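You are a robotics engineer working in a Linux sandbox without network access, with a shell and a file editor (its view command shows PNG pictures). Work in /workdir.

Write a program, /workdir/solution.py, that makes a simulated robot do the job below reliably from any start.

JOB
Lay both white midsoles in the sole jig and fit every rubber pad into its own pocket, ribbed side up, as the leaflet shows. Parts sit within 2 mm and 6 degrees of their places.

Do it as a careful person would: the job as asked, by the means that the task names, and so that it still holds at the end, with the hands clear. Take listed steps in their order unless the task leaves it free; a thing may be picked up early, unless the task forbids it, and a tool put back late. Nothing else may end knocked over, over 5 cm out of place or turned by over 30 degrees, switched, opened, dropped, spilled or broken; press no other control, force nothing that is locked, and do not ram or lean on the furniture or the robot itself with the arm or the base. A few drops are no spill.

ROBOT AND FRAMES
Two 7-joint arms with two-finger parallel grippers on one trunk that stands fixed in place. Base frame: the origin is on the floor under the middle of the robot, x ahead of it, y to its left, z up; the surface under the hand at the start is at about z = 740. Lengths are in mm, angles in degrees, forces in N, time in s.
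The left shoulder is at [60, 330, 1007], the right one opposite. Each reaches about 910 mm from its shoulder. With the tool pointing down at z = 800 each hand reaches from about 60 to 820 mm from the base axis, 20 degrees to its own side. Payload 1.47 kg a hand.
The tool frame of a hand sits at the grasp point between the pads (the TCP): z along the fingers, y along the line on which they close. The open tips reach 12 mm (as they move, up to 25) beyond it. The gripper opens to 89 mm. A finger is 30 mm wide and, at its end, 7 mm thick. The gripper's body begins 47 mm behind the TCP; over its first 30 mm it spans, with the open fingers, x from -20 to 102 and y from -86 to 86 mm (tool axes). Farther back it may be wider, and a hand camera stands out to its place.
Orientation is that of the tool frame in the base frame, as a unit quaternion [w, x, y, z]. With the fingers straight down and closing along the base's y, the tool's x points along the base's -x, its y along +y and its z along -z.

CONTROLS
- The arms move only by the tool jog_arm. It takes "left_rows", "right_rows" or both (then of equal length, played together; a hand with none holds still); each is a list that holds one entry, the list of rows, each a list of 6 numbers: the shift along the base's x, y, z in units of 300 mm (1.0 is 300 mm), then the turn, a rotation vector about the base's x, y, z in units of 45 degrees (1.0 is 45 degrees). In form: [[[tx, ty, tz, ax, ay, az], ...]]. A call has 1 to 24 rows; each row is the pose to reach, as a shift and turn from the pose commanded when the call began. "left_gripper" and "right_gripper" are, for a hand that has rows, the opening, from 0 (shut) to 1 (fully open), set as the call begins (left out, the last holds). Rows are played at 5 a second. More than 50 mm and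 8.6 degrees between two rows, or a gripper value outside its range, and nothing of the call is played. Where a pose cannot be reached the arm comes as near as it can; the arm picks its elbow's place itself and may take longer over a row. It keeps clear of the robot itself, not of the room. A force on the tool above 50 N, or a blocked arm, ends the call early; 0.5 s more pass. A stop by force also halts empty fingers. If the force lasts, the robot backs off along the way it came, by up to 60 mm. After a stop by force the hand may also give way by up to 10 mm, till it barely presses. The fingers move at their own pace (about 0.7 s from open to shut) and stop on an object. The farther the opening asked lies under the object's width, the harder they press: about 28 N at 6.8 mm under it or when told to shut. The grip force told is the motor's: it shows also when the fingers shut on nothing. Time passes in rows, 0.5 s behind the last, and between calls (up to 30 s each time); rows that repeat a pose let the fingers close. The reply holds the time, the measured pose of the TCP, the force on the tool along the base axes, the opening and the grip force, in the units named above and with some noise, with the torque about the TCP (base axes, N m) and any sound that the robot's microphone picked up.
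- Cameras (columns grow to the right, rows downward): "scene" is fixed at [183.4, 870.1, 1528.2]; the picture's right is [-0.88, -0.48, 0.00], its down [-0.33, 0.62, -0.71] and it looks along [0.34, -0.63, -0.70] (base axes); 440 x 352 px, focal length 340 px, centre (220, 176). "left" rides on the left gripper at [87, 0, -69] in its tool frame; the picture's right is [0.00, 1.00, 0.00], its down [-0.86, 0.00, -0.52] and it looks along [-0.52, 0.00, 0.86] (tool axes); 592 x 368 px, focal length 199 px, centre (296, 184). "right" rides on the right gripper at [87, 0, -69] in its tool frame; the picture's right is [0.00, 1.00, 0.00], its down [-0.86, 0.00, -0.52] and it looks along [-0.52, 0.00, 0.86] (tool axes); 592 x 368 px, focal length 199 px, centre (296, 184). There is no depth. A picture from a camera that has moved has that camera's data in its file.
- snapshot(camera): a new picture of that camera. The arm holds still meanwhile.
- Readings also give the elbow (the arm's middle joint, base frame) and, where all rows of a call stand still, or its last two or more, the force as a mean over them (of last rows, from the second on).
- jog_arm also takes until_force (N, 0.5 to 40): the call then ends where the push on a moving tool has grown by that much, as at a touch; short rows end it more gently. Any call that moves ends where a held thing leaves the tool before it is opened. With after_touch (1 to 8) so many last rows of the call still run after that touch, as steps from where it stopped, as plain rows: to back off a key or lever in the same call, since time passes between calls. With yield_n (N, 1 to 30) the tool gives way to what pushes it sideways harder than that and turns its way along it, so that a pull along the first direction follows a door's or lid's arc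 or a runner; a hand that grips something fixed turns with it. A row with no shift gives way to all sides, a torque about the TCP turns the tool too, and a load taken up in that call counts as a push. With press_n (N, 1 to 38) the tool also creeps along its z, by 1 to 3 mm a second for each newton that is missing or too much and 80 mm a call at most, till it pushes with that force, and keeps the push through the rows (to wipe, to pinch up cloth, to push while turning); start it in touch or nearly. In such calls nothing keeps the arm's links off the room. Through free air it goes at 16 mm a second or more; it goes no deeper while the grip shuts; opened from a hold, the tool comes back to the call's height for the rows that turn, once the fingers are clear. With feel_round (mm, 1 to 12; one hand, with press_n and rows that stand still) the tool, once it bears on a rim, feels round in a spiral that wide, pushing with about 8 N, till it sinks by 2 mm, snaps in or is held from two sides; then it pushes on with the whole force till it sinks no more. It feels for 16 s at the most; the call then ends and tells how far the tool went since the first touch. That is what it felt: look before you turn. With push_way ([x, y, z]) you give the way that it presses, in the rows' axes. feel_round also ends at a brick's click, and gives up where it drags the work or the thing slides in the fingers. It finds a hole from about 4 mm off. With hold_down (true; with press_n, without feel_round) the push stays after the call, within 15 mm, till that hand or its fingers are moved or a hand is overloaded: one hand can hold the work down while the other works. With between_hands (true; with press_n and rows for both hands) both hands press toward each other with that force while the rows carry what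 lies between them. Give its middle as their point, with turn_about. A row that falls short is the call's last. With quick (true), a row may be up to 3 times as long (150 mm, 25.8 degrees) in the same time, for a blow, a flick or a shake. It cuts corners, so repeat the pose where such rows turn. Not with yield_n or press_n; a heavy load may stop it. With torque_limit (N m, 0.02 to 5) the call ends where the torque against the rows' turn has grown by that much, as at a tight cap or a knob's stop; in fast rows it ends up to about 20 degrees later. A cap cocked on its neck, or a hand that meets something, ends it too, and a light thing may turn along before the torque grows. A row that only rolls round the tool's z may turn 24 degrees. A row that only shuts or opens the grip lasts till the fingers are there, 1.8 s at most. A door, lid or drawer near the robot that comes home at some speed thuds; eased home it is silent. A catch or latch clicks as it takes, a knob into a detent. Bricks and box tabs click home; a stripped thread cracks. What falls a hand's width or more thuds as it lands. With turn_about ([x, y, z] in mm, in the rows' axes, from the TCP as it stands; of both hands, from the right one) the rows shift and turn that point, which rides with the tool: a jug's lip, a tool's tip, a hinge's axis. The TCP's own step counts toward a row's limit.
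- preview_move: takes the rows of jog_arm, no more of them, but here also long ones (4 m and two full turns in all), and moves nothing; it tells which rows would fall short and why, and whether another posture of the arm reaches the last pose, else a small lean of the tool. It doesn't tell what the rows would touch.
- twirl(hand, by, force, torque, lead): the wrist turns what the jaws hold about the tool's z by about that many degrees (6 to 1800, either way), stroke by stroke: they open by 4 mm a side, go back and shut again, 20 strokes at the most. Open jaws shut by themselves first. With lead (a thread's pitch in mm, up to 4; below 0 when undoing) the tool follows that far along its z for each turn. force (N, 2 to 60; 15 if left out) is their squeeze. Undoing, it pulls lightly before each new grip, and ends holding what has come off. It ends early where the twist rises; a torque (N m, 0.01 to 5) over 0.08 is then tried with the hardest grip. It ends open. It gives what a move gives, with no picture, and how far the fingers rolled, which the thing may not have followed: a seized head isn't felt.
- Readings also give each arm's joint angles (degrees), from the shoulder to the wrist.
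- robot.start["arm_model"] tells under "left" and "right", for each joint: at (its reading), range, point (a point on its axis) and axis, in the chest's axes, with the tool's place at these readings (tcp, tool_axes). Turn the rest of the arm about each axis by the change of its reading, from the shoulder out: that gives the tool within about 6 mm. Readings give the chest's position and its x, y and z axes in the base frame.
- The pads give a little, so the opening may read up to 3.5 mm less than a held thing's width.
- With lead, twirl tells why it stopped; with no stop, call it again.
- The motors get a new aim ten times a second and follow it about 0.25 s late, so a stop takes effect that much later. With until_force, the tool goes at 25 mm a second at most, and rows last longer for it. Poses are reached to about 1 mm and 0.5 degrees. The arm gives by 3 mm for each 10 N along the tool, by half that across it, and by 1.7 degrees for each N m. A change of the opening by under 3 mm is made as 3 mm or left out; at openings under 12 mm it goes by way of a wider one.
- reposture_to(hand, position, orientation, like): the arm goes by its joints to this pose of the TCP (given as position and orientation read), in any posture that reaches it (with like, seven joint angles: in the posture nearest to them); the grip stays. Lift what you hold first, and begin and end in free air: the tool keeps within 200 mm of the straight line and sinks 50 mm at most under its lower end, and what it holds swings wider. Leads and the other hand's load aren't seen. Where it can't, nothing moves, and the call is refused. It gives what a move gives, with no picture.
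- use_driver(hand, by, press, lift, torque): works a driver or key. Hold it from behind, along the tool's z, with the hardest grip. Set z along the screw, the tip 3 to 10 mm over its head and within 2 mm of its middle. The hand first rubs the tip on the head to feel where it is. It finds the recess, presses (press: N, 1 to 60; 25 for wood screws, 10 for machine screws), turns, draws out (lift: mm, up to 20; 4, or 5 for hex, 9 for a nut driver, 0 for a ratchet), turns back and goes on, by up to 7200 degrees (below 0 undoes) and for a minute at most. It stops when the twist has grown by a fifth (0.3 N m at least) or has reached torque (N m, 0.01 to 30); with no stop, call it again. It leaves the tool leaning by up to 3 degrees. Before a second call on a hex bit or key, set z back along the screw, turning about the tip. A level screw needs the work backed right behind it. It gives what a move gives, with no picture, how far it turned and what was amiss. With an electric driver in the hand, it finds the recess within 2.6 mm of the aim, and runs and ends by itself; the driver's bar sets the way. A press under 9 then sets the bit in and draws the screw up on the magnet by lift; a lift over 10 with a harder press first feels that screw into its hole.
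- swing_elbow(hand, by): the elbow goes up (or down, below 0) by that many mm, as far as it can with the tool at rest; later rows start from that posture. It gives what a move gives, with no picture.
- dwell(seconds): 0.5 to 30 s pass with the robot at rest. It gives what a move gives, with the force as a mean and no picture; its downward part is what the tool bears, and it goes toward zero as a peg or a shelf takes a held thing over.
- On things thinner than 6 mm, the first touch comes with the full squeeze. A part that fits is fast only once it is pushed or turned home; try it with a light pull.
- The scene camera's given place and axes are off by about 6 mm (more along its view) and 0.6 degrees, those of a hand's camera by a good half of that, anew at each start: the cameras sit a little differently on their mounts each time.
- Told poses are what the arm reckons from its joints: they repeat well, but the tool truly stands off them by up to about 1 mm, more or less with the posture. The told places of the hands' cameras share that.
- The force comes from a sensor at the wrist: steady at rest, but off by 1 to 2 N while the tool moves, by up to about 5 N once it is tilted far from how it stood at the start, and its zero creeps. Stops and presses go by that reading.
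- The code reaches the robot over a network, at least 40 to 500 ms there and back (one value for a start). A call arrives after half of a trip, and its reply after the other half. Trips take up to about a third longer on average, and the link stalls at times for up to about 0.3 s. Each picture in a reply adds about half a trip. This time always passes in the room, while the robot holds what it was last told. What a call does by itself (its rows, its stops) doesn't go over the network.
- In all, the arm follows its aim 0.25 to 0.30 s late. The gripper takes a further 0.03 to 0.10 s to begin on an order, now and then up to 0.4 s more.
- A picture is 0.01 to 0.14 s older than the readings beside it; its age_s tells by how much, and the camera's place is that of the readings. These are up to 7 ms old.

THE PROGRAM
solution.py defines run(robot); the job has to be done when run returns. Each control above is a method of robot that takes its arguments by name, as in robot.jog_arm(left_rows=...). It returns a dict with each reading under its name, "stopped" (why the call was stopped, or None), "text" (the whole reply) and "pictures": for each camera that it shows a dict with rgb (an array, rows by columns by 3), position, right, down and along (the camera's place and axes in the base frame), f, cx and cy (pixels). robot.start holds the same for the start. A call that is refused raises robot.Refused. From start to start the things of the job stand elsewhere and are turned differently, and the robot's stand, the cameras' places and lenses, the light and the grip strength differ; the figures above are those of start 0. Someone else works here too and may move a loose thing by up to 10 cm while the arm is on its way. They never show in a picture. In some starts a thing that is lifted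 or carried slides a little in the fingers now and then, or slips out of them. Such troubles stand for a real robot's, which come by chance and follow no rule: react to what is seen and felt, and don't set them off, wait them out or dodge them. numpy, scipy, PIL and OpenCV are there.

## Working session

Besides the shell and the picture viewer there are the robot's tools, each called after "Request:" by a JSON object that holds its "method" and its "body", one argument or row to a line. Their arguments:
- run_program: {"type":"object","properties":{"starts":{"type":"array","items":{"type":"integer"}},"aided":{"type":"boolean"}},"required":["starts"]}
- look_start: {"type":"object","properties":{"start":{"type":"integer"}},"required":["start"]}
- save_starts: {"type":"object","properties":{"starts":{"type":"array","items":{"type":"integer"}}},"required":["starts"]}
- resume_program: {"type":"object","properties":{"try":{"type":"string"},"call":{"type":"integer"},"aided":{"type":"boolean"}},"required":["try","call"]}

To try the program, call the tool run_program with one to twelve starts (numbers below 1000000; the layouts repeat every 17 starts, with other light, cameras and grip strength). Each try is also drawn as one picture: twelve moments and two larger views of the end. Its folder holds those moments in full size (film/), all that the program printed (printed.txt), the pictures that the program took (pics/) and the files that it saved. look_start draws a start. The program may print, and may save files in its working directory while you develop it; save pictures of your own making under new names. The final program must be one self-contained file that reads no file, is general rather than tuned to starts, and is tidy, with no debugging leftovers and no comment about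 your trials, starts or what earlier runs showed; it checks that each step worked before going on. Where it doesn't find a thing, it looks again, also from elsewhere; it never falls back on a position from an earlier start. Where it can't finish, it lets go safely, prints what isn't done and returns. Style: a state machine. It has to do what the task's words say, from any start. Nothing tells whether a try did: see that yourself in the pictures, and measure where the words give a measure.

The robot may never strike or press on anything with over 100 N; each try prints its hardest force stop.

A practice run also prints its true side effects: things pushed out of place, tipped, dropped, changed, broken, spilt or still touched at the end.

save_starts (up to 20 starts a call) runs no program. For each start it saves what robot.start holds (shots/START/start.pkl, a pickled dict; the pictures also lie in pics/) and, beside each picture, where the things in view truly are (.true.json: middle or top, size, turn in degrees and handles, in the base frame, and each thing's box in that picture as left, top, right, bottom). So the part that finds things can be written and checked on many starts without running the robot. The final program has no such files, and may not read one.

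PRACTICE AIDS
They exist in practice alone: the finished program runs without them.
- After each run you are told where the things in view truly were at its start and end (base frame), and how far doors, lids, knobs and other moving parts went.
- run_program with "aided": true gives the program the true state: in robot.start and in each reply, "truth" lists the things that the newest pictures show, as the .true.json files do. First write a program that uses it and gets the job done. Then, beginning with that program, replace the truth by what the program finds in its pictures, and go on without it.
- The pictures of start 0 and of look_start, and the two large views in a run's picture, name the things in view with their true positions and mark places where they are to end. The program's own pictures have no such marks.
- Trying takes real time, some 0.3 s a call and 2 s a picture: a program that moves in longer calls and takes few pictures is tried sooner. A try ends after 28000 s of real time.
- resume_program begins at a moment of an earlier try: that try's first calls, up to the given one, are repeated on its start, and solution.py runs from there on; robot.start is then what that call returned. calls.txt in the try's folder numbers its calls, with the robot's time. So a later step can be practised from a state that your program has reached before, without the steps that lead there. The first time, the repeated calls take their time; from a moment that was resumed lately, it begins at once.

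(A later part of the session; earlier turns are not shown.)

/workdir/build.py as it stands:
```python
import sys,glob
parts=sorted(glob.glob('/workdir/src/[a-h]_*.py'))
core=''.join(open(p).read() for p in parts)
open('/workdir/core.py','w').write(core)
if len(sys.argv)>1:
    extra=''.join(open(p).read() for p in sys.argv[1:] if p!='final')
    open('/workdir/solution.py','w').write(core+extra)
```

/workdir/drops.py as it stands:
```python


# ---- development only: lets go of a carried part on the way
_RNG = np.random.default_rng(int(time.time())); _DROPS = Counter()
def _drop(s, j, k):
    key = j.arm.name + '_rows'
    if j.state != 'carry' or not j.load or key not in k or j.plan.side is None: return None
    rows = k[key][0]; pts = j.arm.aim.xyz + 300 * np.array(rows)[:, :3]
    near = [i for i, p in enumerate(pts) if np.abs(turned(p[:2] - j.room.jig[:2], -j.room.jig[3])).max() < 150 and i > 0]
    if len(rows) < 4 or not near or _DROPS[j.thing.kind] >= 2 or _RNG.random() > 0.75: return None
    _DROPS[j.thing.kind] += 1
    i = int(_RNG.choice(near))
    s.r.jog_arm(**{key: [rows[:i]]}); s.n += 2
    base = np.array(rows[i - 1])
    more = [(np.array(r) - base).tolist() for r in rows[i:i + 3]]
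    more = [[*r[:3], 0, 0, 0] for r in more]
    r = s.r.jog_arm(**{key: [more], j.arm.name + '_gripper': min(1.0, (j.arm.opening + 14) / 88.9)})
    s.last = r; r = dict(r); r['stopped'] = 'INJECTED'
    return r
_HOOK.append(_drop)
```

View /workdir/runs/018_start7/film.png

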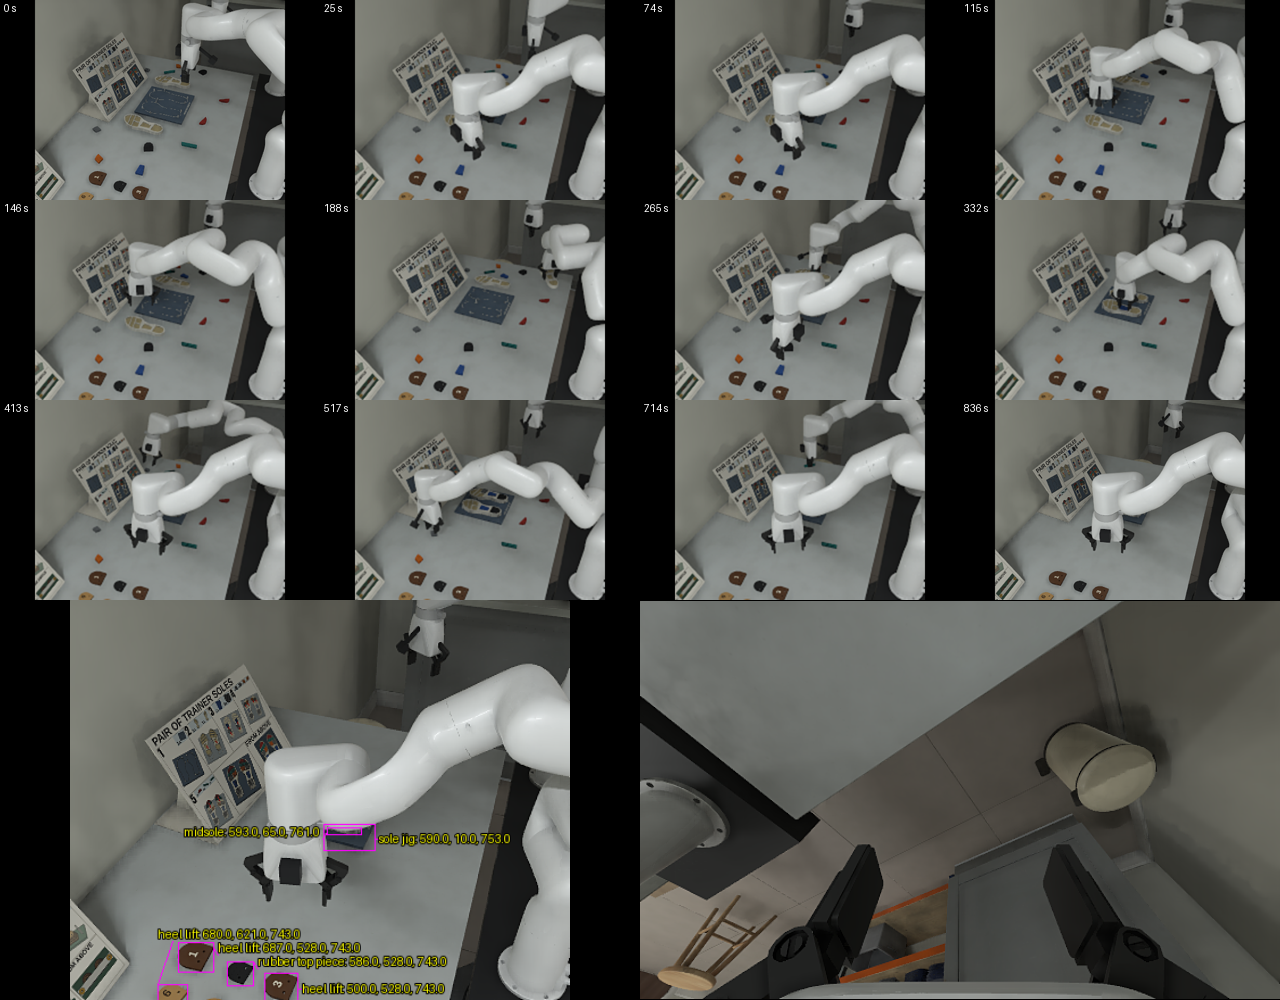

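```bash
cd /workdir && wc -l src/*.py dbg.py drops.py build.py && cat src/a_model.py src/b_vision.py
```

```text
   254 src/a_model.py
   177 src/b_vision.py
   188 src/c_arm.py
   160 src/d_room.py
   330 src/e_find.py
   201 src/f_plan.py
   636 src/g_job.py
    87 dbg.py
    20 drops.py
     7 build.py
  2060 total
"""Lays both midsoles in the sole jig and fits the twelve rubber pads, in the leaflet's order.

Lengths are in mm, angles in degrees. The place of a thing is [x, y, z of its foot, yaw, tilt about x, tilt about y].
"""
from collections import Counter, namedtuple
from copy import copy
from functools import lru_cache
from itertools import product

import cv2
import numpy as np
from scipy.ndimage import gaussian_filter1d, map_coordinates
from scipy.optimize import least_squares
from scipy.spatial.distance import cdist
from scipy.spatial.transform import Rotation

# ---------------------------------------------------------------- the parts

# Seen from above with the toe toward +y; side -1 is the mirror image. Polygons run clockwise.
SOLE = [(4.7, 104.8), (14.7, 102.9), (23.3, 97.4), (30.4, 90.1), (35.3, 81.2), (38.1, 71.4), (39.3, 61.2),
        (39.8, 51.0), (38.8, 40.9), (36.4, 31.0), (32.3, 21.7), (26.7, 13.1), (22.5, 3.8), (20.3, -6.2),
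        (18.9, -16.3), (19.3, -26.5), (21.7, -36.4), (23.9, -46.3), (24.9, -56.5), (25.7, -66.7), (25.2, -76.9),
        (22.0, -86.6), (16.6, -95.2), (8.8, -101.8), (-0.9, -104.9), (-10.8, -102.6), (-18.9, -96.4),
        (-24.7, -88.0), (-28.1, -78.4), (-29.3, -68.3), (-29.4, -58.1), (-29.6, -47.9), (-29.7, -37.6),
        (-29.9, -27.4), (-30.3, -17.2), (-31.9, -7.2), (-33.9, 2.8), (-36.4, 12.7), (-38.9, 22.6), (-39.8, 32.8),
        (-39.8, 43.0), (-39.4, 53.2), (-36.8, 63.0), (-32.6, 72.4), (-27.5, 81.2), (-21.1, 89.2), (-13.3, 95.7),
        (-4.9, 101.6)]
POCKETS = {
    'arch': [(-16.12, -41.43), (-22.16, 3.51), (10.72, 3.5), (4.66, -41.37)],
    'heel': [(-9.89, -98.91), (-20.07, -89.35), (-23.66, -71.84), (-22.62, -52.44), (19.23, -52.45),
             (20.18, -71.82), (16.63, -89.36), (6.47, -99.02)],
    'outer': [(-31.05, 11.21), (-34.96, 26.84), (-35.16, 39.15), (-3.29, 46.93), (-3.25, 18.14)],
    'inner': [(0.88, 19.21), (0.8, 48.11), (34.72, 56.49), (34.05, 41.78), (29.35, 26.34)],
    'toe': [(-29.48, 66.64), (-23.24, 79.29), (-15.99, 87.81), (2.92, 100.08), (8.8, 99.92), (16.58, 96.49),
            (26.33, 87.93), (29.67, 81.21)],
    'flex': [(-35.05, 43.19), (-34.84, 53.26), (-32.25, 61.83), (31.49, 77.7), (34.55, 60.54)]}
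GROOVE_AT = {'arch': -2.15, 'heel': -58.45, 'outer': 38.4, 'inner': 46.95, 'toe': 93.15, 'flex': 69.85}
GROOVE_PITCH = 6.0
# Colour as a share of the table's.
COLOURS = {'arch': (0.25, 0.39, 0.71), 'heel': (0.21, 0.21, 0.21), 'outer': (0.52, 0.525, 0.545),
           'inner': (0.97, 0.49, 0.21), 'toe': (0.72, 0.25, 0.23), 'flex': (0.23, 0.52, 0.51)}
PLATE_COLOUR, SOLE_COLOUR, POCKET_COLOUR = (0.50, 0.56, 0.63), (1.14, 1.09, 1.03), (0.77, 0.69, 0.54)
# The grip (x, y, line of closing) with which the fingers have room at the part's seat.
SEAT_GRIPS = {'sole': (-4.0, -17.0, 0), 'arch': (-5.7, -19.0, 90), 'heel': (-1.7, -75.7, 90),
              'outer': (-18.3, 29.0, 103.9), 'inner': (16.8, 37.7, 103.9), 'toe': (4.0, 86.5, 103.9),
              'flex': (-0.3, 60.5, 103.9)}
ORDER = ('sole', 'arch', 'heel', 'outer', 'inner', 'toe', 'flex')
JIG_SIZE, JIG_HEIGHT, JIG_BED, PIN_HEIGHT, PIN_RADIUS = (230.0, 250.0), 12.0, (-54.24, 1.62), 14.0, 4.0
PINS = [(-23.1, 97.75), (-78.0, 93.6), (-10.1, 46.9), (-98.3, 41.3), (-77.8, -96.25), (-33.6, -96.25)]
SOLE_HEIGHT, POCKET_DEPTH, PAD_HEIGHT, RIB_HEIGHT, PAD_PLAY, PAD_CORNER = 18.0, 5.0, 10.0, 1.2, 0.55, 1.8
LEAFLET_WIDTH, LEAFLET_DEPTH, LEAFLET_HEIGHT, LEAFLET_LEAN = 420.0, 193.0, 265.0, 63.0
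LEAFLET_PATCHES = [[(-92, 35), (-65, 131), (43, 113), (18, 15)], [(79, 15), (79, 120), (174, 120), (174, 15)],
                   [(-190, 168), (-175, 231), (-102, 220), (-119, 156)]]
RED, BLUE, GREY = np.array([1.0, 0, 0]), np.array([0, 0, 1.0]), np.full(3, 1 / 3)
SIDES, ALIKE = (1, -1), ('arch', 'heel')


def heading(angle):
    return np.array([np.cos(np.radians(angle)), np.sin(np.radians(angle))])


def bearing(vector):
    return np.degrees(np.arctan2(vector[1], vector[0]))


def wrap(angle):
    return (angle + 180) % 360 - 180


def turned(points, angle):
    c, s = heading(angle)
    return np.asarray(points, float) @ np.array([[c, s], [-s, c]])


def at_height(points, z):
    return np.column_stack([points, np.broadcast_to(z, len(points))])


def rotation(vector):
    return cv2.Rodrigues(np.radians(np.array(vector, float)))[0]


def attitude(place):
    return rotation((0, 0, place[3])) @ rotation((place[4], place[5], 0))


def to_world(place, points):
    return np.asarray(points, float) @ attitude(place).T + place[:3]


def place_from(origin, axes):
    *_, z, w = Rotation.from_matrix(axes).as_quat()
    yaw = wrap(2 * bearing((w, z)))
    return np.r_[origin, yaw, Rotation.from_matrix(rotation((0, 0, -yaw)) @ axes).as_rotvec(degrees=True)[:2]]


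def flat_place(xy, z, yaw):
    return np.array([xy[0], xy[1], z, yaw, 0.0, 0.0])


def shifted(place, xy, z):
    """The level place at xy and z in the frame of another."""
    return flat_place(place[:2] + turned(xy, place[3]), place[2] + z, place[3])


def tilt_of(place):
    return float(np.linalg.norm(place[4:]))


def apart(place, other):
    """The level distance and the turn between two places."""
    return np.linalg.norm(place[:2] - other[:2]), abs(wrap(place[3] - other[3]))


def box(half_x, half_y):
    return np.array([(-half_x, -half_y), (-half_x, half_y), (half_x, half_y), (half_x, -half_y)], float)


def mirrored(polygon, side):
    return (np.array(polygon, float) * (side, 1))[::side]


def side_normals(polygon):
    along = np.roll(polygon, -1, 0) - polygon
    return along[:, ::-1] * (-1, 1) / np.linalg.norm(along, axis=1)[:, None]


def grown(polygon, by):
    after = side_normals(polygon)
    before = np.roll(after, 1, 0)
    return polygon + by * (before + after) / (1 + (before * after).sum(1))[:, None]


def rounded(polygon, radius):
    after = side_normals(polygon)
    points = []
    for centre, first, last in zip(grown(polygon, -radius), np.roll(after, 1, 0), after):
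        sweep = wrap(bearing(last) - bearing(first))
        steps = np.linspace(0, sweep, 2 + int(abs(sweep) / 25))
        points += [centre + radius * heading(bearing(first) + step) for step in steps]
    return np.array(points)


def along_outline(polygon, spacing, corner_gap=0.0):
    """Evenly spaced points on a polygon, and their outward normals."""
    ends = np.r_[0, np.cumsum(np.linalg.norm(np.roll(polygon, -1, 0) - polygon, axis=1))]
    way = np.arange(spacing / 2, ends[-1], spacing)
    edge = np.searchsorted(ends, way) - 1
    keep = np.minimum(way - ends[edge], ends[edge + 1] - way) >= corner_gap
    closed = np.vstack([polygon, polygon[:1]])
    points = np.column_stack([np.interp(way, ends, closed[:, k]) for k in (0, 1)])
    return points[keep], side_normals(polygon)[edge[keep]]


def depth_inside(polygon, points):
    """How far each point lies inside the polygon (negative outside)."""
    contour = np.asarray(polygon, np.float32)
    return np.array([cv2.pointPolygonTest(contour, (float(x), float(y)), True) for x, y in points])


def gap_outside(polygon, points):
    """How far each point keeps off the convex hull of a polygon, at least (negative inside)."""
    hull = cv2.convexHull(np.asarray(polygon, np.float32), clockwise=True)[:, 0].astype(float)
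    normals = side_normals(hull)
    return (points[:, :2] @ normals.T - (hull * normals).sum(1)).max(1)


# An edge to be looked for in a picture. look: 'rise' or 'fall' of brightness along the normals, or a 'light' or
# 'dark' line. Where a wall faces the camera, the edge shows at the height `foot`.
Edge = namedtuple('Edge', 'points normals z foot channel look')
Grip = namedtuple('Grip', 'point line width skew')


class Shape:
    """One kind of part, in its own frame: what it looks like and how it is held."""

    def __init__(self, kind, side):
        self.kind, self.side = kind, side
        self.seat = np.zeros(2)
        {'jig': self._jig, 'sole': self._sole}.get(kind, self._pad)()
        self.radius = np.linalg.norm(self.outline, axis=1).max()

    def _jig(self):
        self.outline, self.height = box(JIG_SIZE[0] / 2, JIG_SIZE[1] / 2), JIG_HEIGHT
        self.rim = Edge(*along_outline(self.outline, 3, 5), JIG_HEIGHT, 0, RED, 'rise')
        self.pins = [pin + box(PIN_RADIUS, PIN_RADIUS) for side in SIDES for pin in mirrored(PINS, side)]
        self.beds = {side: mirrored(np.add(SOLE, JIG_BED), side) for side in SIDES}
        self.lines = {side: Edge(*along_outline(bed, 2.5), JIG_HEIGHT, JIG_HEIGHT, RED, 'light')
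                      for side, bed in self.beds.items()}
        self.edges = [self.rim, *self.lines.values()]
        self.shades = [(self.outline, -0.5), *((grown(bed, by), by / 1.8) for bed in self.beds.values() for by in (0.9, -0.9))]

    def _sole(self):
        self.outline, self.height = mirrored(SOLE, self.side), SOLE_HEIGHT
        self.seat = np.multiply(JIG_BED, (self.side, 1))
        self.pockets = {kind: mirrored(pocket, self.side) for kind, pocket in POCKETS.items()}
        self.rim = Edge(*along_outline(self.outline, 2.5), SOLE_HEIGHT, SOLE_HEIGHT, BLUE, 'fall')
        self.lips = {kind: Edge(*along_outline(pocket, 2, 1.5), SOLE_HEIGHT, SOLE_HEIGHT, BLUE, 'rise')
                     for kind, pocket in self.pockets.items()}
        self.edges = [self.rim, *self.lips.values()]
        self.shades = [(self.outline, 0.4), *((pocket, -0.2) for pocket in self.pockets.values())]
        self.grips = [self._seat_grip(np.zeros(2))]

    def _pad(self):
        pocket = mirrored(POCKETS[self.kind], self.side)
        self.seat = (pocket.min(0) + pocket.max(0)) / 2
        self.outline, self.height = rounded(grown(pocket - self.seat, -PAD_PLAY), PAD_CORNER), PAD_HEIGHT
        colour = np.array(COLOURS[self.kind])
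        dim, self.vivid = np.eye(3)[[colour.argmin(), colour.argmax()]] if np.ptp(colour) > 0.1 else (1.5 * GREY, GREY)
        self.against_table = dim - 0.5 * self.vivid
        rows = (GROOVE_AT[self.kind] - self.seat[1]) % GROOVE_PITCH + GROOVE_PITCH * np.arange(-5, 5)
        points = np.array(list(product(np.arange(-36.0, 36.0), rows)))
        between_ribs = np.minimum(*[depth_inside(self.outline, points + (0, dy)) for dy in (-2, 2)]) > 1.3
        grooves = points[between_ribs]
        shoulder = PAD_HEIGHT - RIB_HEIGHT
        self.rim = Edge(*along_outline(self.outline, 0.8), shoulder, 0, self.against_table, 'rise')
        middle = PAD_HEIGHT - RIB_HEIGHT / 2
        self.ribs = Edge(grooves, np.tile([0.0, 1.0], (len(grooves), 1)), middle, middle, self.vivid, 'dark')
        self.edges = [self.rim]  # the ribs do not show to a camera that looks along them at a slant
        self.shades = [(point + box(0.5, 0.9), -1.0) for point in grooves]
        self.grips = [self._seat_grip(self.seat), *(grip for grip in map(self._free_grip, range(0, 180, 6)) if grip.skew < 27)]

    def _seat_grip(self, origin):
        x, y, line = SEAT_GRIPS[self.kind]
        point, line = np.array([x * self.side, y]) - origin, line * self.side
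        local = turned(along_outline(self.outline, 0.5)[0] - point, -line)
        across = local[np.abs(local[:, 1]) < 15, 0]
        return Grip(point + heading(line) * (across.min() + across.max()) / 2, line, np.ptp(across), 0.0)

    def _free_grip(self, line):
        """The grip along this line; skew is how far the spots that the jaws meet are from facing each other."""
        across, along = turned(along_outline(self.outline, 0.5)[0], -line).T
        spots = along[across < across.min() + 0.8], along[across > across.max() - 0.8]
        begin, end = max(spot.min() for spot in spots), min(spot.max() for spot in spots)
        point = turned([(across.min() + across.max()) / 2, (begin + end) / 2], line)
        return Grip(point, line, np.ptp(across), max(0.0, bearing((np.ptp(across), begin - end))))

    def footprint(self, place):
        return place[:2] + turned(self.outline, place[3])

    def solid(self, place, foot=0.0):
        return to_world(place, np.vstack([at_height(self.outline, foot), at_height(self.outline, self.height)]))

    def middle(self, place):
        return to_world(place, (0, 0, self.height / 2))

    def place_around(self, middle, axes):
        return place_from(middle - axes[:, 2] * self.height / 2, axes)


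@lru_cache(maxsize=None)
def shape_of(kind, side=1):
    return Shape(kind, side)


# ---------------------------------------------------------------- seeing

Fit = namedtuple('Fit', 'place quality count misfit')
# Points of a model, the pixels where they were found, the pixel normals, how clear each is, pixels per mm, polarity.
Trace = namedtuple('Trace', 'points pixels across weight scale rise')


def fill(mask, polygon, value):
    cv2.fillPoly(mask, [np.round(np.clip(polygon, -2e4, 2e4) * 16).astype(np.int32)], value, cv2.LINE_8, 4)


def blur(image, sigma):
    return cv2.GaussianBlur(image, (0, 0), sigma)


class Sheet:
    """A level square raster in the base frame; columns run along x, rows along y."""

    def __init__(self, centre, half, z, cell):
        self.cell, self.z, self.size = cell, z, 2 * int(half / cell) + 1
        self.origin = np.asarray(centre[:2], float) - cell * (self.size // 2)

    def points(self):
        x, y = np.meshgrid(*(start + self.cell * np.arange(self.size) for start in self.origin))
        return np.dstack([x, y, np.full_like(x, self.z)])

    def cells(self, xy):
        return (np.asarray(xy) - self.origin) / self.cell

    def xy(self, column, row):
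        return self.origin + self.cell * np.array([column, row], float)

    def values(self, raster, points):
        cells = np.clip(np.round(self.cells(points[..., :2])), 0, self.size - 1).astype(int)
        return raster[cells[..., 1], cells[..., 0]]


class View:
    """A picture with its camera, corrected for how the camera sits on its mount."""

    def __init__(self, picture, told, mount):
        self.rgb = picture['rgb'].astype(np.float32)
        self.free = np.ones(self.rgb.shape[:2], np.uint8)
        self.focal, self.middle = picture['f'], np.array([picture['cx'], picture['cy']]) - 0.5
        self.told = told
        self.eye, self.axes = self.camera(mount)

    def camera(self, mount):
        eye, axes = self.told
        return eye + mount[:3] @ axes, rotation(mount[3:]) @ axes

    def local(self, points):
        return (points - self.eye) @ self.axes.T

    def project(self, points):
        local = self.local(points)
        return self.middle + self.focal * local[..., :2] / np.maximum(local[..., 2:], 1.0)

    def hide(self, solid, margin=2):
        """Marks what a convex solid covers as not to be used."""
        hull = cv2.convexHull(self.project(solid).astype(np.float32))[:, 0]
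        cover = np.zeros_like(self.free)
        fill(cover, hull, 1)
        self.free = self.free & (cv2.dilate(cover, np.ones((2 * margin + 1,) * 2, np.uint8)) == 0)

    def sample(self, pixels):
        grid = np.clip(pixels, -9, 9999).astype(np.float32)
        values = cv2.remap(self.rgb, grid, None, cv2.INTER_CUBIC, borderMode=cv2.BORDER_REPLICATE)
        return np.maximum(values, 1.0), cv2.remap(self.free, grid, None, cv2.INTER_NEAREST) > 0

    def from_above(self, sheet, slant=62):
        """The picture laid onto a level sheet, and where it is valid."""
        points = sheet.points()
        values, valid = self.sample(self.project(points))
        steep = np.linalg.norm(points[..., :2] - self.eye[:2], axis=2) < (self.eye[2] - sheet.z) * np.tan(np.radians(slant))
        return values, valid & steep

    def trace(self, edges, place, reach):
        """Looks for edges within reach of where they should be."""
        return Trace(*map(np.concatenate, zip(*(self._trace(edge, place, reach) for edge in edges))))

    def _trace(self, edge, place, reach):
        normals = at_height(edge.normals, 0) @ attitude(place).T
        facing = ((self.eye - to_world(place, at_height(edge.points, edge.z))) * normals).sum(1) > 0
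        points = at_height(edge.points, np.where(facing, edge.foot, edge.z))
        world = to_world(place, points)
        pixels = self.project(world)
        tangent = self.project(world + np.cross(attitude(place)[:, 2], normals) * 0.2) - pixels
        across = tangent[:, ::-1] * (1, -1) / (np.linalg.norm(tangent, axis=1)[:, None] + 1e-9)
        scale = ((self.project(world + normals * 0.2) - pixels) * across).sum(1) / 0.2
        across, scale = across * np.sign(scale)[:, None], np.abs(scale)
        limit = np.clip(reach * scale, 1.2, 20)
        steps = np.arange(-np.ceil(limit.max()) - 4, np.ceil(limit.max()) + 4.1, 0.25)
        colours, valid = self.sample(pixels[:, None] + steps[:, None] * across[:, None])
        values = colours @ edge.channel / colours.mean((1, 2))[:, None]
        rise = np.full(len(points), {'rise': 1.0, 'fall': -1.0}.get(edge.look, 0.0))
        if rise.any():
            answer = gaussian_filter1d(values, 3.0, order=1) * 8 * rise[:, None]
        else:
            sigma = 4 * np.clip(0.6 * np.median(scale), 0.8, 2)
            answer = gaussian_filter1d(values, sigma, order=2) * sigma ** 2 * (2 if edge.look == 'dark' else -2)
        spread = np.abs(steps) / limit[:, None]
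        best = np.where(spread <= 1, answer * (1 - 0.4 * spread ** 2), -9).argmax(1)
        before, peak, after = (answer[np.arange(len(best)), best + k] for k in (-1, 0, 1))
        offset = steps[best] + 0.25 * np.clip((after - before) / (2 * np.maximum(2 * peak - before - after, 1e-9)), -1, 1)
        seen = (valid | (np.abs(steps) > np.minimum(limit, 3)[:, None] + 1)).all(1) & valid[np.arange(len(best)), best]
        weight = np.clip((peak - 0.015) / 0.05, 0, 1)
        return [part[seen] for part in (points, pixels + offset[:, None] * across, across, weight, scale, rise)]


def fit_edges(views, edges, start, spread, reaches, turn=0.0):
    """Moves a model from start until its edges meet those in the pictures.

    spread is the doubt in each number of the place, with x and y turned by `turn`. Blur makes dark things look a
    little larger or smaller; that swell, in pixels, is found along with the place.
    """
    ways = np.diag(np.maximum([*spread, 0.4], 1e-4))
    ways[:2, :2] = turned(ways[:2, :2], turn)
    first, steps = np.r_[start, 0.0], np.zeros(7)

    def gaps(found, at):
        return np.concatenate([((view.project(to_world(at[:6], trace.points)) - trace.pixels) * trace.across).sum(1)
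                               + at[6] * trace.rise for view, trace in zip(views, found)])

    for reach in (*reaches, None):
        guess = first + steps @ ways
        found = [view.trace(edges, guess[:6], reach or 2.2) for view in views]
        weight, scale = np.concatenate([(trace.weight, trace.scale) for trace in found], 1)
        if weight.sum() < 12:
            return Fit(guess[:6], 0.0, len(weight), 9.0)
        for _ in range(3 if reach else 0):
            guess = first + steps @ ways
            gap = gaps(found, guess)
            slope = np.column_stack([(gaps(found, guess + 0.01 * way) - gap) / 0.01 for way in ways])
            trust = weight / (1 + (gap / np.maximum(0.3 * reach * scale, 0.4)) ** 2) * 100 / weight.sum()
            steps = steps - np.linalg.solve(slope.T @ (slope * trust[:, None]) + np.eye(7), slope.T @ (trust * gap) + steps)
    gap = np.abs(gaps(found, guess)) / np.maximum(scale, 1.3)
    return Fit(guess[:6], float(np.mean((gap < 0.6) & (weight > 0.3))), len(gap),
               float(np.average(np.minimum(gap, 1.2) ** 2, weights=weight)))


def band_pass(image, valid, fine, coarse):
    mask = valid.astype(np.float32)
    return mask * (blur(image * mask, fine) / (blur(mask, fine) + 1e-6)
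                   - blur(image * mask, coarse) / (blur(mask, coarse) + 1e-6))


@lru_cache(maxsize=None)
def pattern(shape, cell, coarse):
    """How a part looks from above after band_pass, and the area that counts; drawn four times finer."""
    sheet = Sheet((0, 0), shape.radius + 4 * coarse, 0, cell / 4)
    image, area = np.zeros((2, sheet.size, sheet.size), np.float32)
    for polygon, shade in shape.shades:
        fill(image, sheet.cells(polygon), shade)
    fill(area, sheet.cells(shape.outline), 1)
    area = cv2.dilate(area, cv2.getStructuringElement(cv2.MORPH_ELLIPSE, (2 * int(1.2 * coarse / sheet.cell) + 1,) * 2))
    return (blur(image, 3.5) - blur(image, coarse / sheet.cell)) * area, area


def match(image, valid, shape, sheet, yaws, coarse):
    """Slides and turns a part's pattern over an image on the sheet: (score, place) for each yaw, the best first."""
    image = np.clip(band_pass(image.astype(np.float32), valid, 0.7, coarse / sheet.cell), -0.25, 0.25)
    fine, area = pattern(shape, sheet.cell, coarse)
    half = int((shape.radius + 1.5 * coarse) / sheet.cell)
    results = []
    for yaw in yaws:
        c, s = 4 * heading(yaw)
        warp = np.array([[c, s, len(fine) // 2 - half * (c + s)], [-s, c, len(fine) // 2 - half * (c - s)]])
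        kernel, support = (cv2.warpAffine(part, warp, (2 * half + 1,) * 2, flags=cv2.INTER_LINEAR | cv2.WARP_INVERSE_MAP)
                           for part in (fine, area))
        energy = cv2.filter2D(image ** 2 + 1e-4, -1, support, borderType=cv2.BORDER_CONSTANT)
        score = cv2.filter2D(image, -1, kernel, borderType=cv2.BORDER_CONSTANT)
        score /= np.sqrt(np.maximum(energy, 1e-4 * support.sum()) * (kernel ** 2).sum())
        _, best, _, cell = cv2.minMaxLoc(score)
        results.append((best, flat_place(sheet.xy(*cell), sheet.z - shape.height, yaw)))
    return sorted(results, key=lambda result: -result[0])
```

```bash
cd /workdir && cat src/c_arm.py src/d_room.py
```

```text
# ---------------------------------------------------------------- the arms

FULL_OPENING = 88.9
SHOULDER, WRIST_BACK, WRIST_OUT, STRETCH = np.array([60.0, 330.0, 1007.0]), 247.0, 76.0, 640.0
POINTING_DOWN = np.diag([-1.0, 1.0, -1.0])


def tip_length(opening):
    """How far the finger tips reach beyond the TCP."""
    return float(np.interp(opening, (0, 12.9, 26.9, 39.9, 52.8, 70.7, 88.9), (24.4, 25.1, 24.9, 24.3, 22.5, 18.4, 12.2)))


def block(xs, ys, zs):
    return np.array(list(product(xs, ys, zs)), float)


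def finger_solids(opening):
    """The fingers and their levers as convex solids in the tool frame."""
    tip, face = tip_length(opening), opening / 2
    solids = [block((-15, 15), (face, face + 7), (tip, tip - 12)),
              block((-15, 15), (face, face + 12.5), (tip - 11, tip - 44)),
              np.vstack([block((-16, 16), (face + 4, face + 24), (tip - 34, tip - 50)),
                         block((-16, 16), (5, min(face + 51, 86)), (-47, -62))])]
    return solids + [solid * (1, -1, 1) for solid in solids]


def finger_points(opening):
    """Points all round the ends of both fingers, in the tool frame."""
    tip, face = tip_length(opening), opening / 2
    finger = np.vstack([block(range(-15, 16, 6), (face, face + 7), tip - np.array([0, 4, 8])),
                        block(range(-15, 16, 6), (face, face + 12.5), tip - np.array([11, 20, 30, 40]))])
    return np.vstack([finger, finger * (1, -1, 1)])


FINGER_FACE = block(np.arange(-15, 15.1), (0,), np.arange(-12, 0.1, 0.5))
PALM = block((-26, 26), (-55, 55), (-47, -90))
HAND_BULK = np.vstack([block((-26, 0, 26), (-55, -20, 20, 55), (-47, -68)),
                       block((-38, 0, 38), (-55, -20, 20, 55), (-90, -120, -150)),
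                       block((60, 85, 110), (-13, 13), (-63, -97)), block((-58,), (-20, 20), (-80, -117)),
                       block((-42, 0, 42), (-42, 0, 42), (-180, -215, -250, -290))])


class Pose(namedtuple('Pose', 'xyz yaw lean')):
    """A tool pose. At yaw 0 the camera rides on the robot's side; lean is the way and angle the tips swing out."""

    @property
    def axes(self):
        return rotation((self.lean[1], -self.lean[0], 0)) @ rotation((0, 0, self.yaw)) @ POINTING_DOWN

    def moved(self, x=0.0, y=0.0, z=0.0):
        return self._replace(xyz=self.xyz + (x, y, z))

    def at_z(self, z):
        return self.moved(z=z - self.xyz[2])

    def world(self, points):
        return np.asarray(points, float) @ self.axes.T + self.xyz

    def toward(self, other, share):
        return Pose(*(a + (b - a) * share for a, b in zip(self, other)))

    def gap_to(self, other):
        return float(np.abs(np.hstack(self) - np.hstack(other)).max())

    def steps_to(self, other, stride, turn):
        angle = abs(other.yaw - self.yaw) + np.linalg.norm(other.lean - self.lean)
        count = int(max(1, np.ceil(np.linalg.norm(other.xyz - self.xyz) / stride), np.ceil(angle / turn)))
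        return [self.toward(other, (k + 1) / count) for k in range(count)]

    def overhang(self, opening):
        """How far the lowest corner of the fingers lies under the TCP."""
        return self.xyz[2] - self.world(np.vstack(finger_solids(opening)[::3]))[:, 2].min()


def upright(xyz, yaw):
    return Pose(np.array(xyz, float), float(yaw), np.zeros(2))


def pose_from(xyz, axes, near_yaw):
    lean = np.degrees(np.arctan2(np.linalg.norm(axes[:2, 2]), -axes[2, 2])) * heading(bearing(axes[:, 2]))
    yaw = -bearing(Pose(xyz, 0.0, lean).axes.T @ axes[:, 0])
    return Pose(xyz, near_yaw + wrap(yaw - near_yaw), lean)


class Arm:
    def __init__(self, robot, name):
        self.robot, self.name, self.side = robot, name, 1 if name == 'left' else -1
        self.shoulder = SHOULDER * (1, self.side, 1)
        self.reply, self.mount = robot.start, np.zeros(6)
        turn = self.side * (self.read('joint angles')[6] + 180)
        self.aim = upright(self.read('position'), self.outward(self.read('position')) + turn)
        self.aim = self.pose
        camera = robot.start['pictures'][name]
        axes = Rotation.from_matrix([camera['right'], camera['down'], camera['along']]).as_matrix()
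        self.eye, self.lens = (camera['position'] - self.aim.xyz) @ self.aim.axes, axes @ self.aim.axes

    def read(self, what):
        return np.array(self.reply[f'{self.name}_{what}'], float)

    @property
    def opening(self):
        return float(self.read('gripper_width'))

    @property
    def pose(self):
        axes = Rotation.from_quat(np.roll(self.read('orientation'), -1)).as_matrix()
        return pose_from(self.read('position'), axes, self.aim.yaw)

    def outward(self, xy):
        return bearing(np.asarray(xy[:2]) - self.shoulder[:2])

    def unwound(self, pose):
        """The same pose, with its yaw counted within the range of the wrist."""
        out = self.outward(pose.xyz)
        return pose._replace(yaw=out + self.side * (self.side * (pose.yaw - out) % 360))

    def slack(self, pose):
        """How much farther the arm could stretch, and how much farther the wrist could turn."""
        along = pose.axes[:, 2]
        wrist = pose.xyz - WRIST_BACK * along - self.shoulder
        axial = wrist @ along
        radial = np.linalg.norm(wrist - axial * along) - WRIST_OUT
        out = self.outward(pose.xyz)
        turn = self.side * (pose.yaw - out)
        sideways = abs(pose.lean @ heading(out + 90))
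        return min(STRETCH - np.hypot(axial, radial), radial - 130), min(turn, 360 - turn) - 12 - sideways

    def reaches(self, pose):
        return min(self.slack(pose)) >= 0

    def play(self, poses, opening=None, **options):
        """Runs through the poses; returns why it stopped early, if it did."""
        for first in range(0, len(poses), 20):
            part, back = poses[first:first + 20], self.aim.axes.T
            rows = [np.r_[(pose.xyz - self.aim.xyz) / 300,
                          Rotation.from_matrix(pose.axes @ back).as_rotvec(degrees=True) / 45].tolist() for pose in part]
            if opening is not None:
                options[f'{self.name}_gripper'] = float(np.clip(opening / FULL_OPENING, 0, 1))
            self.reply = self.robot.jog_arm(**{f'{self.name}_rows': [rows]}, **options)
            self.aim = part[-1]
            stopped = self.reply['stopped']
            if stopped or 'press_n' in options or self.pose.gap_to(self.aim) > 4:
                self.aim = self.pose
                return stopped or 'not there'
        return None

    def move(self, *goals, opening=None, stride=40):
        poses = []
        for begin, goal in zip((self.aim, *goals), goals):
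            poses += begin.steps_to(goal, stride, 8)
        return self.play(poses + poses[-1:], opening)

    def set_opening(self, opening):
        self.play([self.aim] * 3, opening)

    def touch(self, goal, force):
        """Goes toward the goal until the tool meets something; tells whether it did."""
        return self.play(self.aim.steps_to(goal, 1.5, 8), until_force=force) is not None

    @property
    def swivel(self):
        """How far the elbow stands to the side of its upright posture."""
        return abs((self.read('elbow') - self.shoulder)[:2] @ heading(self.outward(self.aim.xyz) + 90))

    @property
    def wound_up(self):
        return abs(self.read('joint angles')[2]) > 85

    def raise_elbow(self):
        self.reply = self.robot.swing_elbow(hand=self.name, by=300)
        self.aim = self.pose

    def reposture(self):
        """Takes up the upright posture anew; the tool swings about on the way."""
        out = self.outward(self.aim.xyz)
        like = [-self.side * out, 5, 0, 115, 0, 60, self.side * (self.aim.yaw - out) - 180]
        self.reply = self.robot.reposture_to(hand=self.name, position=self.read('position').tolist(),
                                             orientation=self.read('orientation').tolist(), like=[float(a) for a in like])
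        self.aim = self.unwound(self.pose)

    def look(self):
        picture, pose = self.robot.snapshot(camera=self.name)['pictures'][self.name], self.pose
        view = View(picture, (pose.world(self.eye), self.lens @ pose.axes.T), self.mount)
        for solid in (*finger_solids(self.opening), PALM):
            view.hide(pose.world(solid), 1 if self.mount.any() else 7)
        return view


# ---------------------------------------------------------------- the room and ways through it

CRUISE = 46.0  # above the table: clears the jig with soles and pads in it
NO_LOAD = np.zeros((0, 3))


class Thing:
    """A loose part. Until a pad has been seen from near, only its kind and rough position are known.

    One that has fallen is astray: it may lie tilted, upside down or on top of something.
    """

    def __init__(self, kind, place, side=None, score=1.0):
        self.kind, self.place, self.side, self.score = kind, place, side, score
        self.astray, self.failed_lines = False, []

    @property
    def shape(self):
        return shape_of(self.kind, self.side or 1)

    @property
    def solid(self):
        if self.side is None:
            ring = self.shape.radius * np.array([heading(-angle) for angle in range(0, 360, 30)])
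            return self.place[:3] + np.vstack([at_height(ring, 0), at_height(ring, self.shape.height)])
        return self.shape.solid(self.place)

    def is_like(self, other):
        return self.kind == other.kind and apart(self.place, other.place)[0] < 25

    def failures(self, grip):
        """How often a grip much like this one has failed."""
        return sum(abs(wrap(2 * (grip.line - line))) < 20 for line in self.failed_lines)

    def read_as_overturned(self):
        """A part has the same outline as its mirror image turned upside down."""
        self.place = self.shape.place_around(self.shape.middle(self.place), attitude(self.place) * (-1, 1, -1))
        self.side = self.side if self.kind in ALIKE else -self.side


class Room:
    """What is known of the table and the things on it."""

    def __init__(self):
        self.table, self.jig, self.middle, self.leaflet = 740.0, None, None, None
        self.loose, self.lookalikes, self.soles, self.fitted, self.blocked_spots = [], [], {}, set(), []

    def open_sides(self, kind):
        return [side for side in SIDES if (kind, side) not in self.fitted]

    def seat(self, kind, side):
        """The place where a part belongs."""
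        if kind == 'sole':
            return shifted(self.jig, shape_of(kind, side).seat, JIG_HEIGHT)
        return shifted(self.soles[side], shape_of(kind, side).seat, SOLE_HEIGHT - POCKET_DEPTH)

    def hide_fitted(self, view, kinds, but=None):
        for kind, side in self.fitted - {but}:
            if kind in kinds:
                view.hide(shape_of(kind, side).solid(self.seat(kind, side), 0 if kind == 'sole' else POCKET_DEPTH), 1)

    def obstacles(self, but):
        """Outlines and heights of all that lies on the table."""
        jig = shape_of('jig')
        found = [(solid[:, :2], solid[:, 2].max()) for solid in (thing.solid for thing in self.loose if thing is not but)]
        found += [(self.jig[:2] + turned(grown(bed, 7), self.jig[3]), self.table + 35) for bed in jig.beds.values()]
        return [*found, (jig.footprint(self.jig), self.table + JIG_HEIGHT)]

    def relief(self, sheet, but):
        """The height of what is known to lie on each cell of a sheet."""
        jig = shape_of('jig')
        tops = [(self.jig, jig.outline, JIG_HEIGHT), *((self.jig, pin, JIG_HEIGHT + PIN_HEIGHT) for pin in jig.pins)]
        for side, place in self.soles.items():
            sole = shape_of('sole', side)
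            tops.append((place, sole.outline, SOLE_HEIGHT))
            tops += [(place, pocket, SOLE_HEIGHT - POCKET_DEPTH + PAD_HEIGHT * ((kind, side) in self.fitted))
                     for kind, pocket in sole.pockets.items()]
        tops = [to_world(place, at_height(outline, z)) for place, outline, z in tops]
        tops += [np.split(thing.solid, 2)[1] for thing in self.loose if thing is not but]
        heights = np.full((sheet.size,) * 2, self.table)
        for top in tops:
            fill(heights, sheet.cells(top[:, :2]), top[:, 2].max())
        return heights

    def finger_gap(self, pose, opening, but):
        """How much room the fingers have beside them."""
        points = pose.world(finger_points(opening))
        return min(gap_outside(outline, points[points[:, 2] < top + 2]).min(initial=99.0)
                   for outline, top in self.obstacles(but))

    def free_spots(self, radius, but):
        """Spots around the jig with bare table within that radius."""
        spots = np.array(list(product(np.arange(300.0, 760, 20), self.middle[1] + np.arange(-340.0, 341, 20))))
        outlines = [outline for outline, _ in self.obstacles(but)] + [xy + box(30, 30) for xy in self.blocked_spots]
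        if self.leaflet is not None:
            outlines.append(self.leaflet_solid()[:, :2])
        return spots[np.min([gap_outside(outline, spots) for outline in outlines], 0) > radius]

    def leaflet_solid(self):
        ridge = LEAFLET_HEIGHT / np.tan(np.radians(LEAFLET_LEAN))
        ends = (-LEAFLET_WIDTH / 2, LEAFLET_WIDTH / 2)
        return to_world(self.leaflet, np.vstack([block(ends, (0, LEAFLET_DEPTH), (0,)),
                                                 block(ends, (ridge,), (LEAFLET_HEIGHT,))]))

    def leaflet_gap(self, points):
        if self.leaflet is None:
            return np.inf
        x, y, z = ((points - self.leaflet[:3]) @ attitude(self.leaflet)).T
        c, s = heading(LEAFLET_LEAN)
        return np.max([z * c - y * s, np.abs(x) - LEAFLET_WIDTH / 2, z - LEAFLET_HEIGHT, y - LEAFLET_DEPTH], 0).min()

    def clear(self, pose, opening, load=NO_LOAD, margin=10.0):
        """Whether the hand and its load keep off the leaflet, and the hand's body above all that lies on the table."""
        bulk = pose.world(HAND_BULK)
        rest = pose.world(np.vstack([*finger_solids(opening), load]))
        over_jig = self.jig is None or np.linalg.norm(bulk[:, :2] - self.jig[:2], axis=1) < 200
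        return ((bulk[:, 2] > self.table + np.where(over_jig, 42, 28 if self.open_sides('sole') else 17)).all()
                and self.leaflet_gap(np.vstack([bulk, rest])) > margin)

    def lifted(self, pose, opening, load=NO_LOAD):
        lowest = min(pose.xyz[2] - pose.overhang(opening), pose.world(load)[:, 2].min(initial=np.inf))
        cruise = max([self.table + CRUISE, *(thing.solid[:, 2].max() + 10 for thing in self.loose if thing.astray)])
        return pose.moved(z=max(0.0, cruise - lowest))

    def route(self, arm, goal, opening, load=NO_LOAD):
        """A way up, across and down to the goal, drawn back toward the robot where the leaflet is in the way."""
        first, last = (self.lifted(pose, opening, load) for pose in (arm.aim, goal))
        ways = []
        for back in (0, 50, 100, 170, 250):
            limit = max(max(first.xyz[0], last.xyz[0]) - back, min(first.xyz[0], last.xyz[0]) - back / 2, 400)
            corners = [first, *(pose.moved(x=min(0, limit - pose.xyz[0])) for pose in (first, last)), last]
            across = [self.lifted(pose, opening, load) for a, b in zip(corners, corners[1:])
                      if a.gap_to(b) > 0.01 for pose in a.steps_to(b, 35, 7.5)]
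            if all(self.clear(pose, opening, load, 6) for pose in across):
                ways.append([first, *across, goal])
                if all(min(arm.slack(pose)) > -8 for pose in across):
                    return ways[-1]
        return ways[0] if ways else None

    def sight(self, arm, target, height, ahead, yaws=None):
        """The pose from which the hand's camera has the target best in view, and what speaks against it."""
        out = heading(arm.outward(target))
        if yaws is None:
            yaws = arm.outward(target) + arm.side * np.arange(30, 331, 30)
        best = None, np.inf
        for lean, back, yaw in product((0, 16, 32, 44), (0, 30, 60, 100, 150), yaws):
            cost = back + 1.2 * lean + 0.06 * abs(yaw - arm.aim.yaw)
            if cost >= best[1]:
                continue
            pose = Pose(np.zeros(3), yaw, lean * out)
            eye = target + np.r_[-ahead * heading(yaw) - back * out, height]
            pose = self.lifted(pose.moved(*(eye - pose.world(arm.eye))), FULL_OPENING / 2)
            right, down, along = arm.lens @ ((target - pose.world(arm.eye)) @ pose.axes)
            in_view = abs(right) < 0.9 * along and -0.72 * along < down < 0.15 * along
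            line = np.linspace(pose.world(arm.eye), target, 12)
            if in_view and arm.reaches(pose) and self.clear(pose, FULL_OPENING, margin=14) and self.leaflet_gap(line) > 4:
                best = pose, cost
        return best
```

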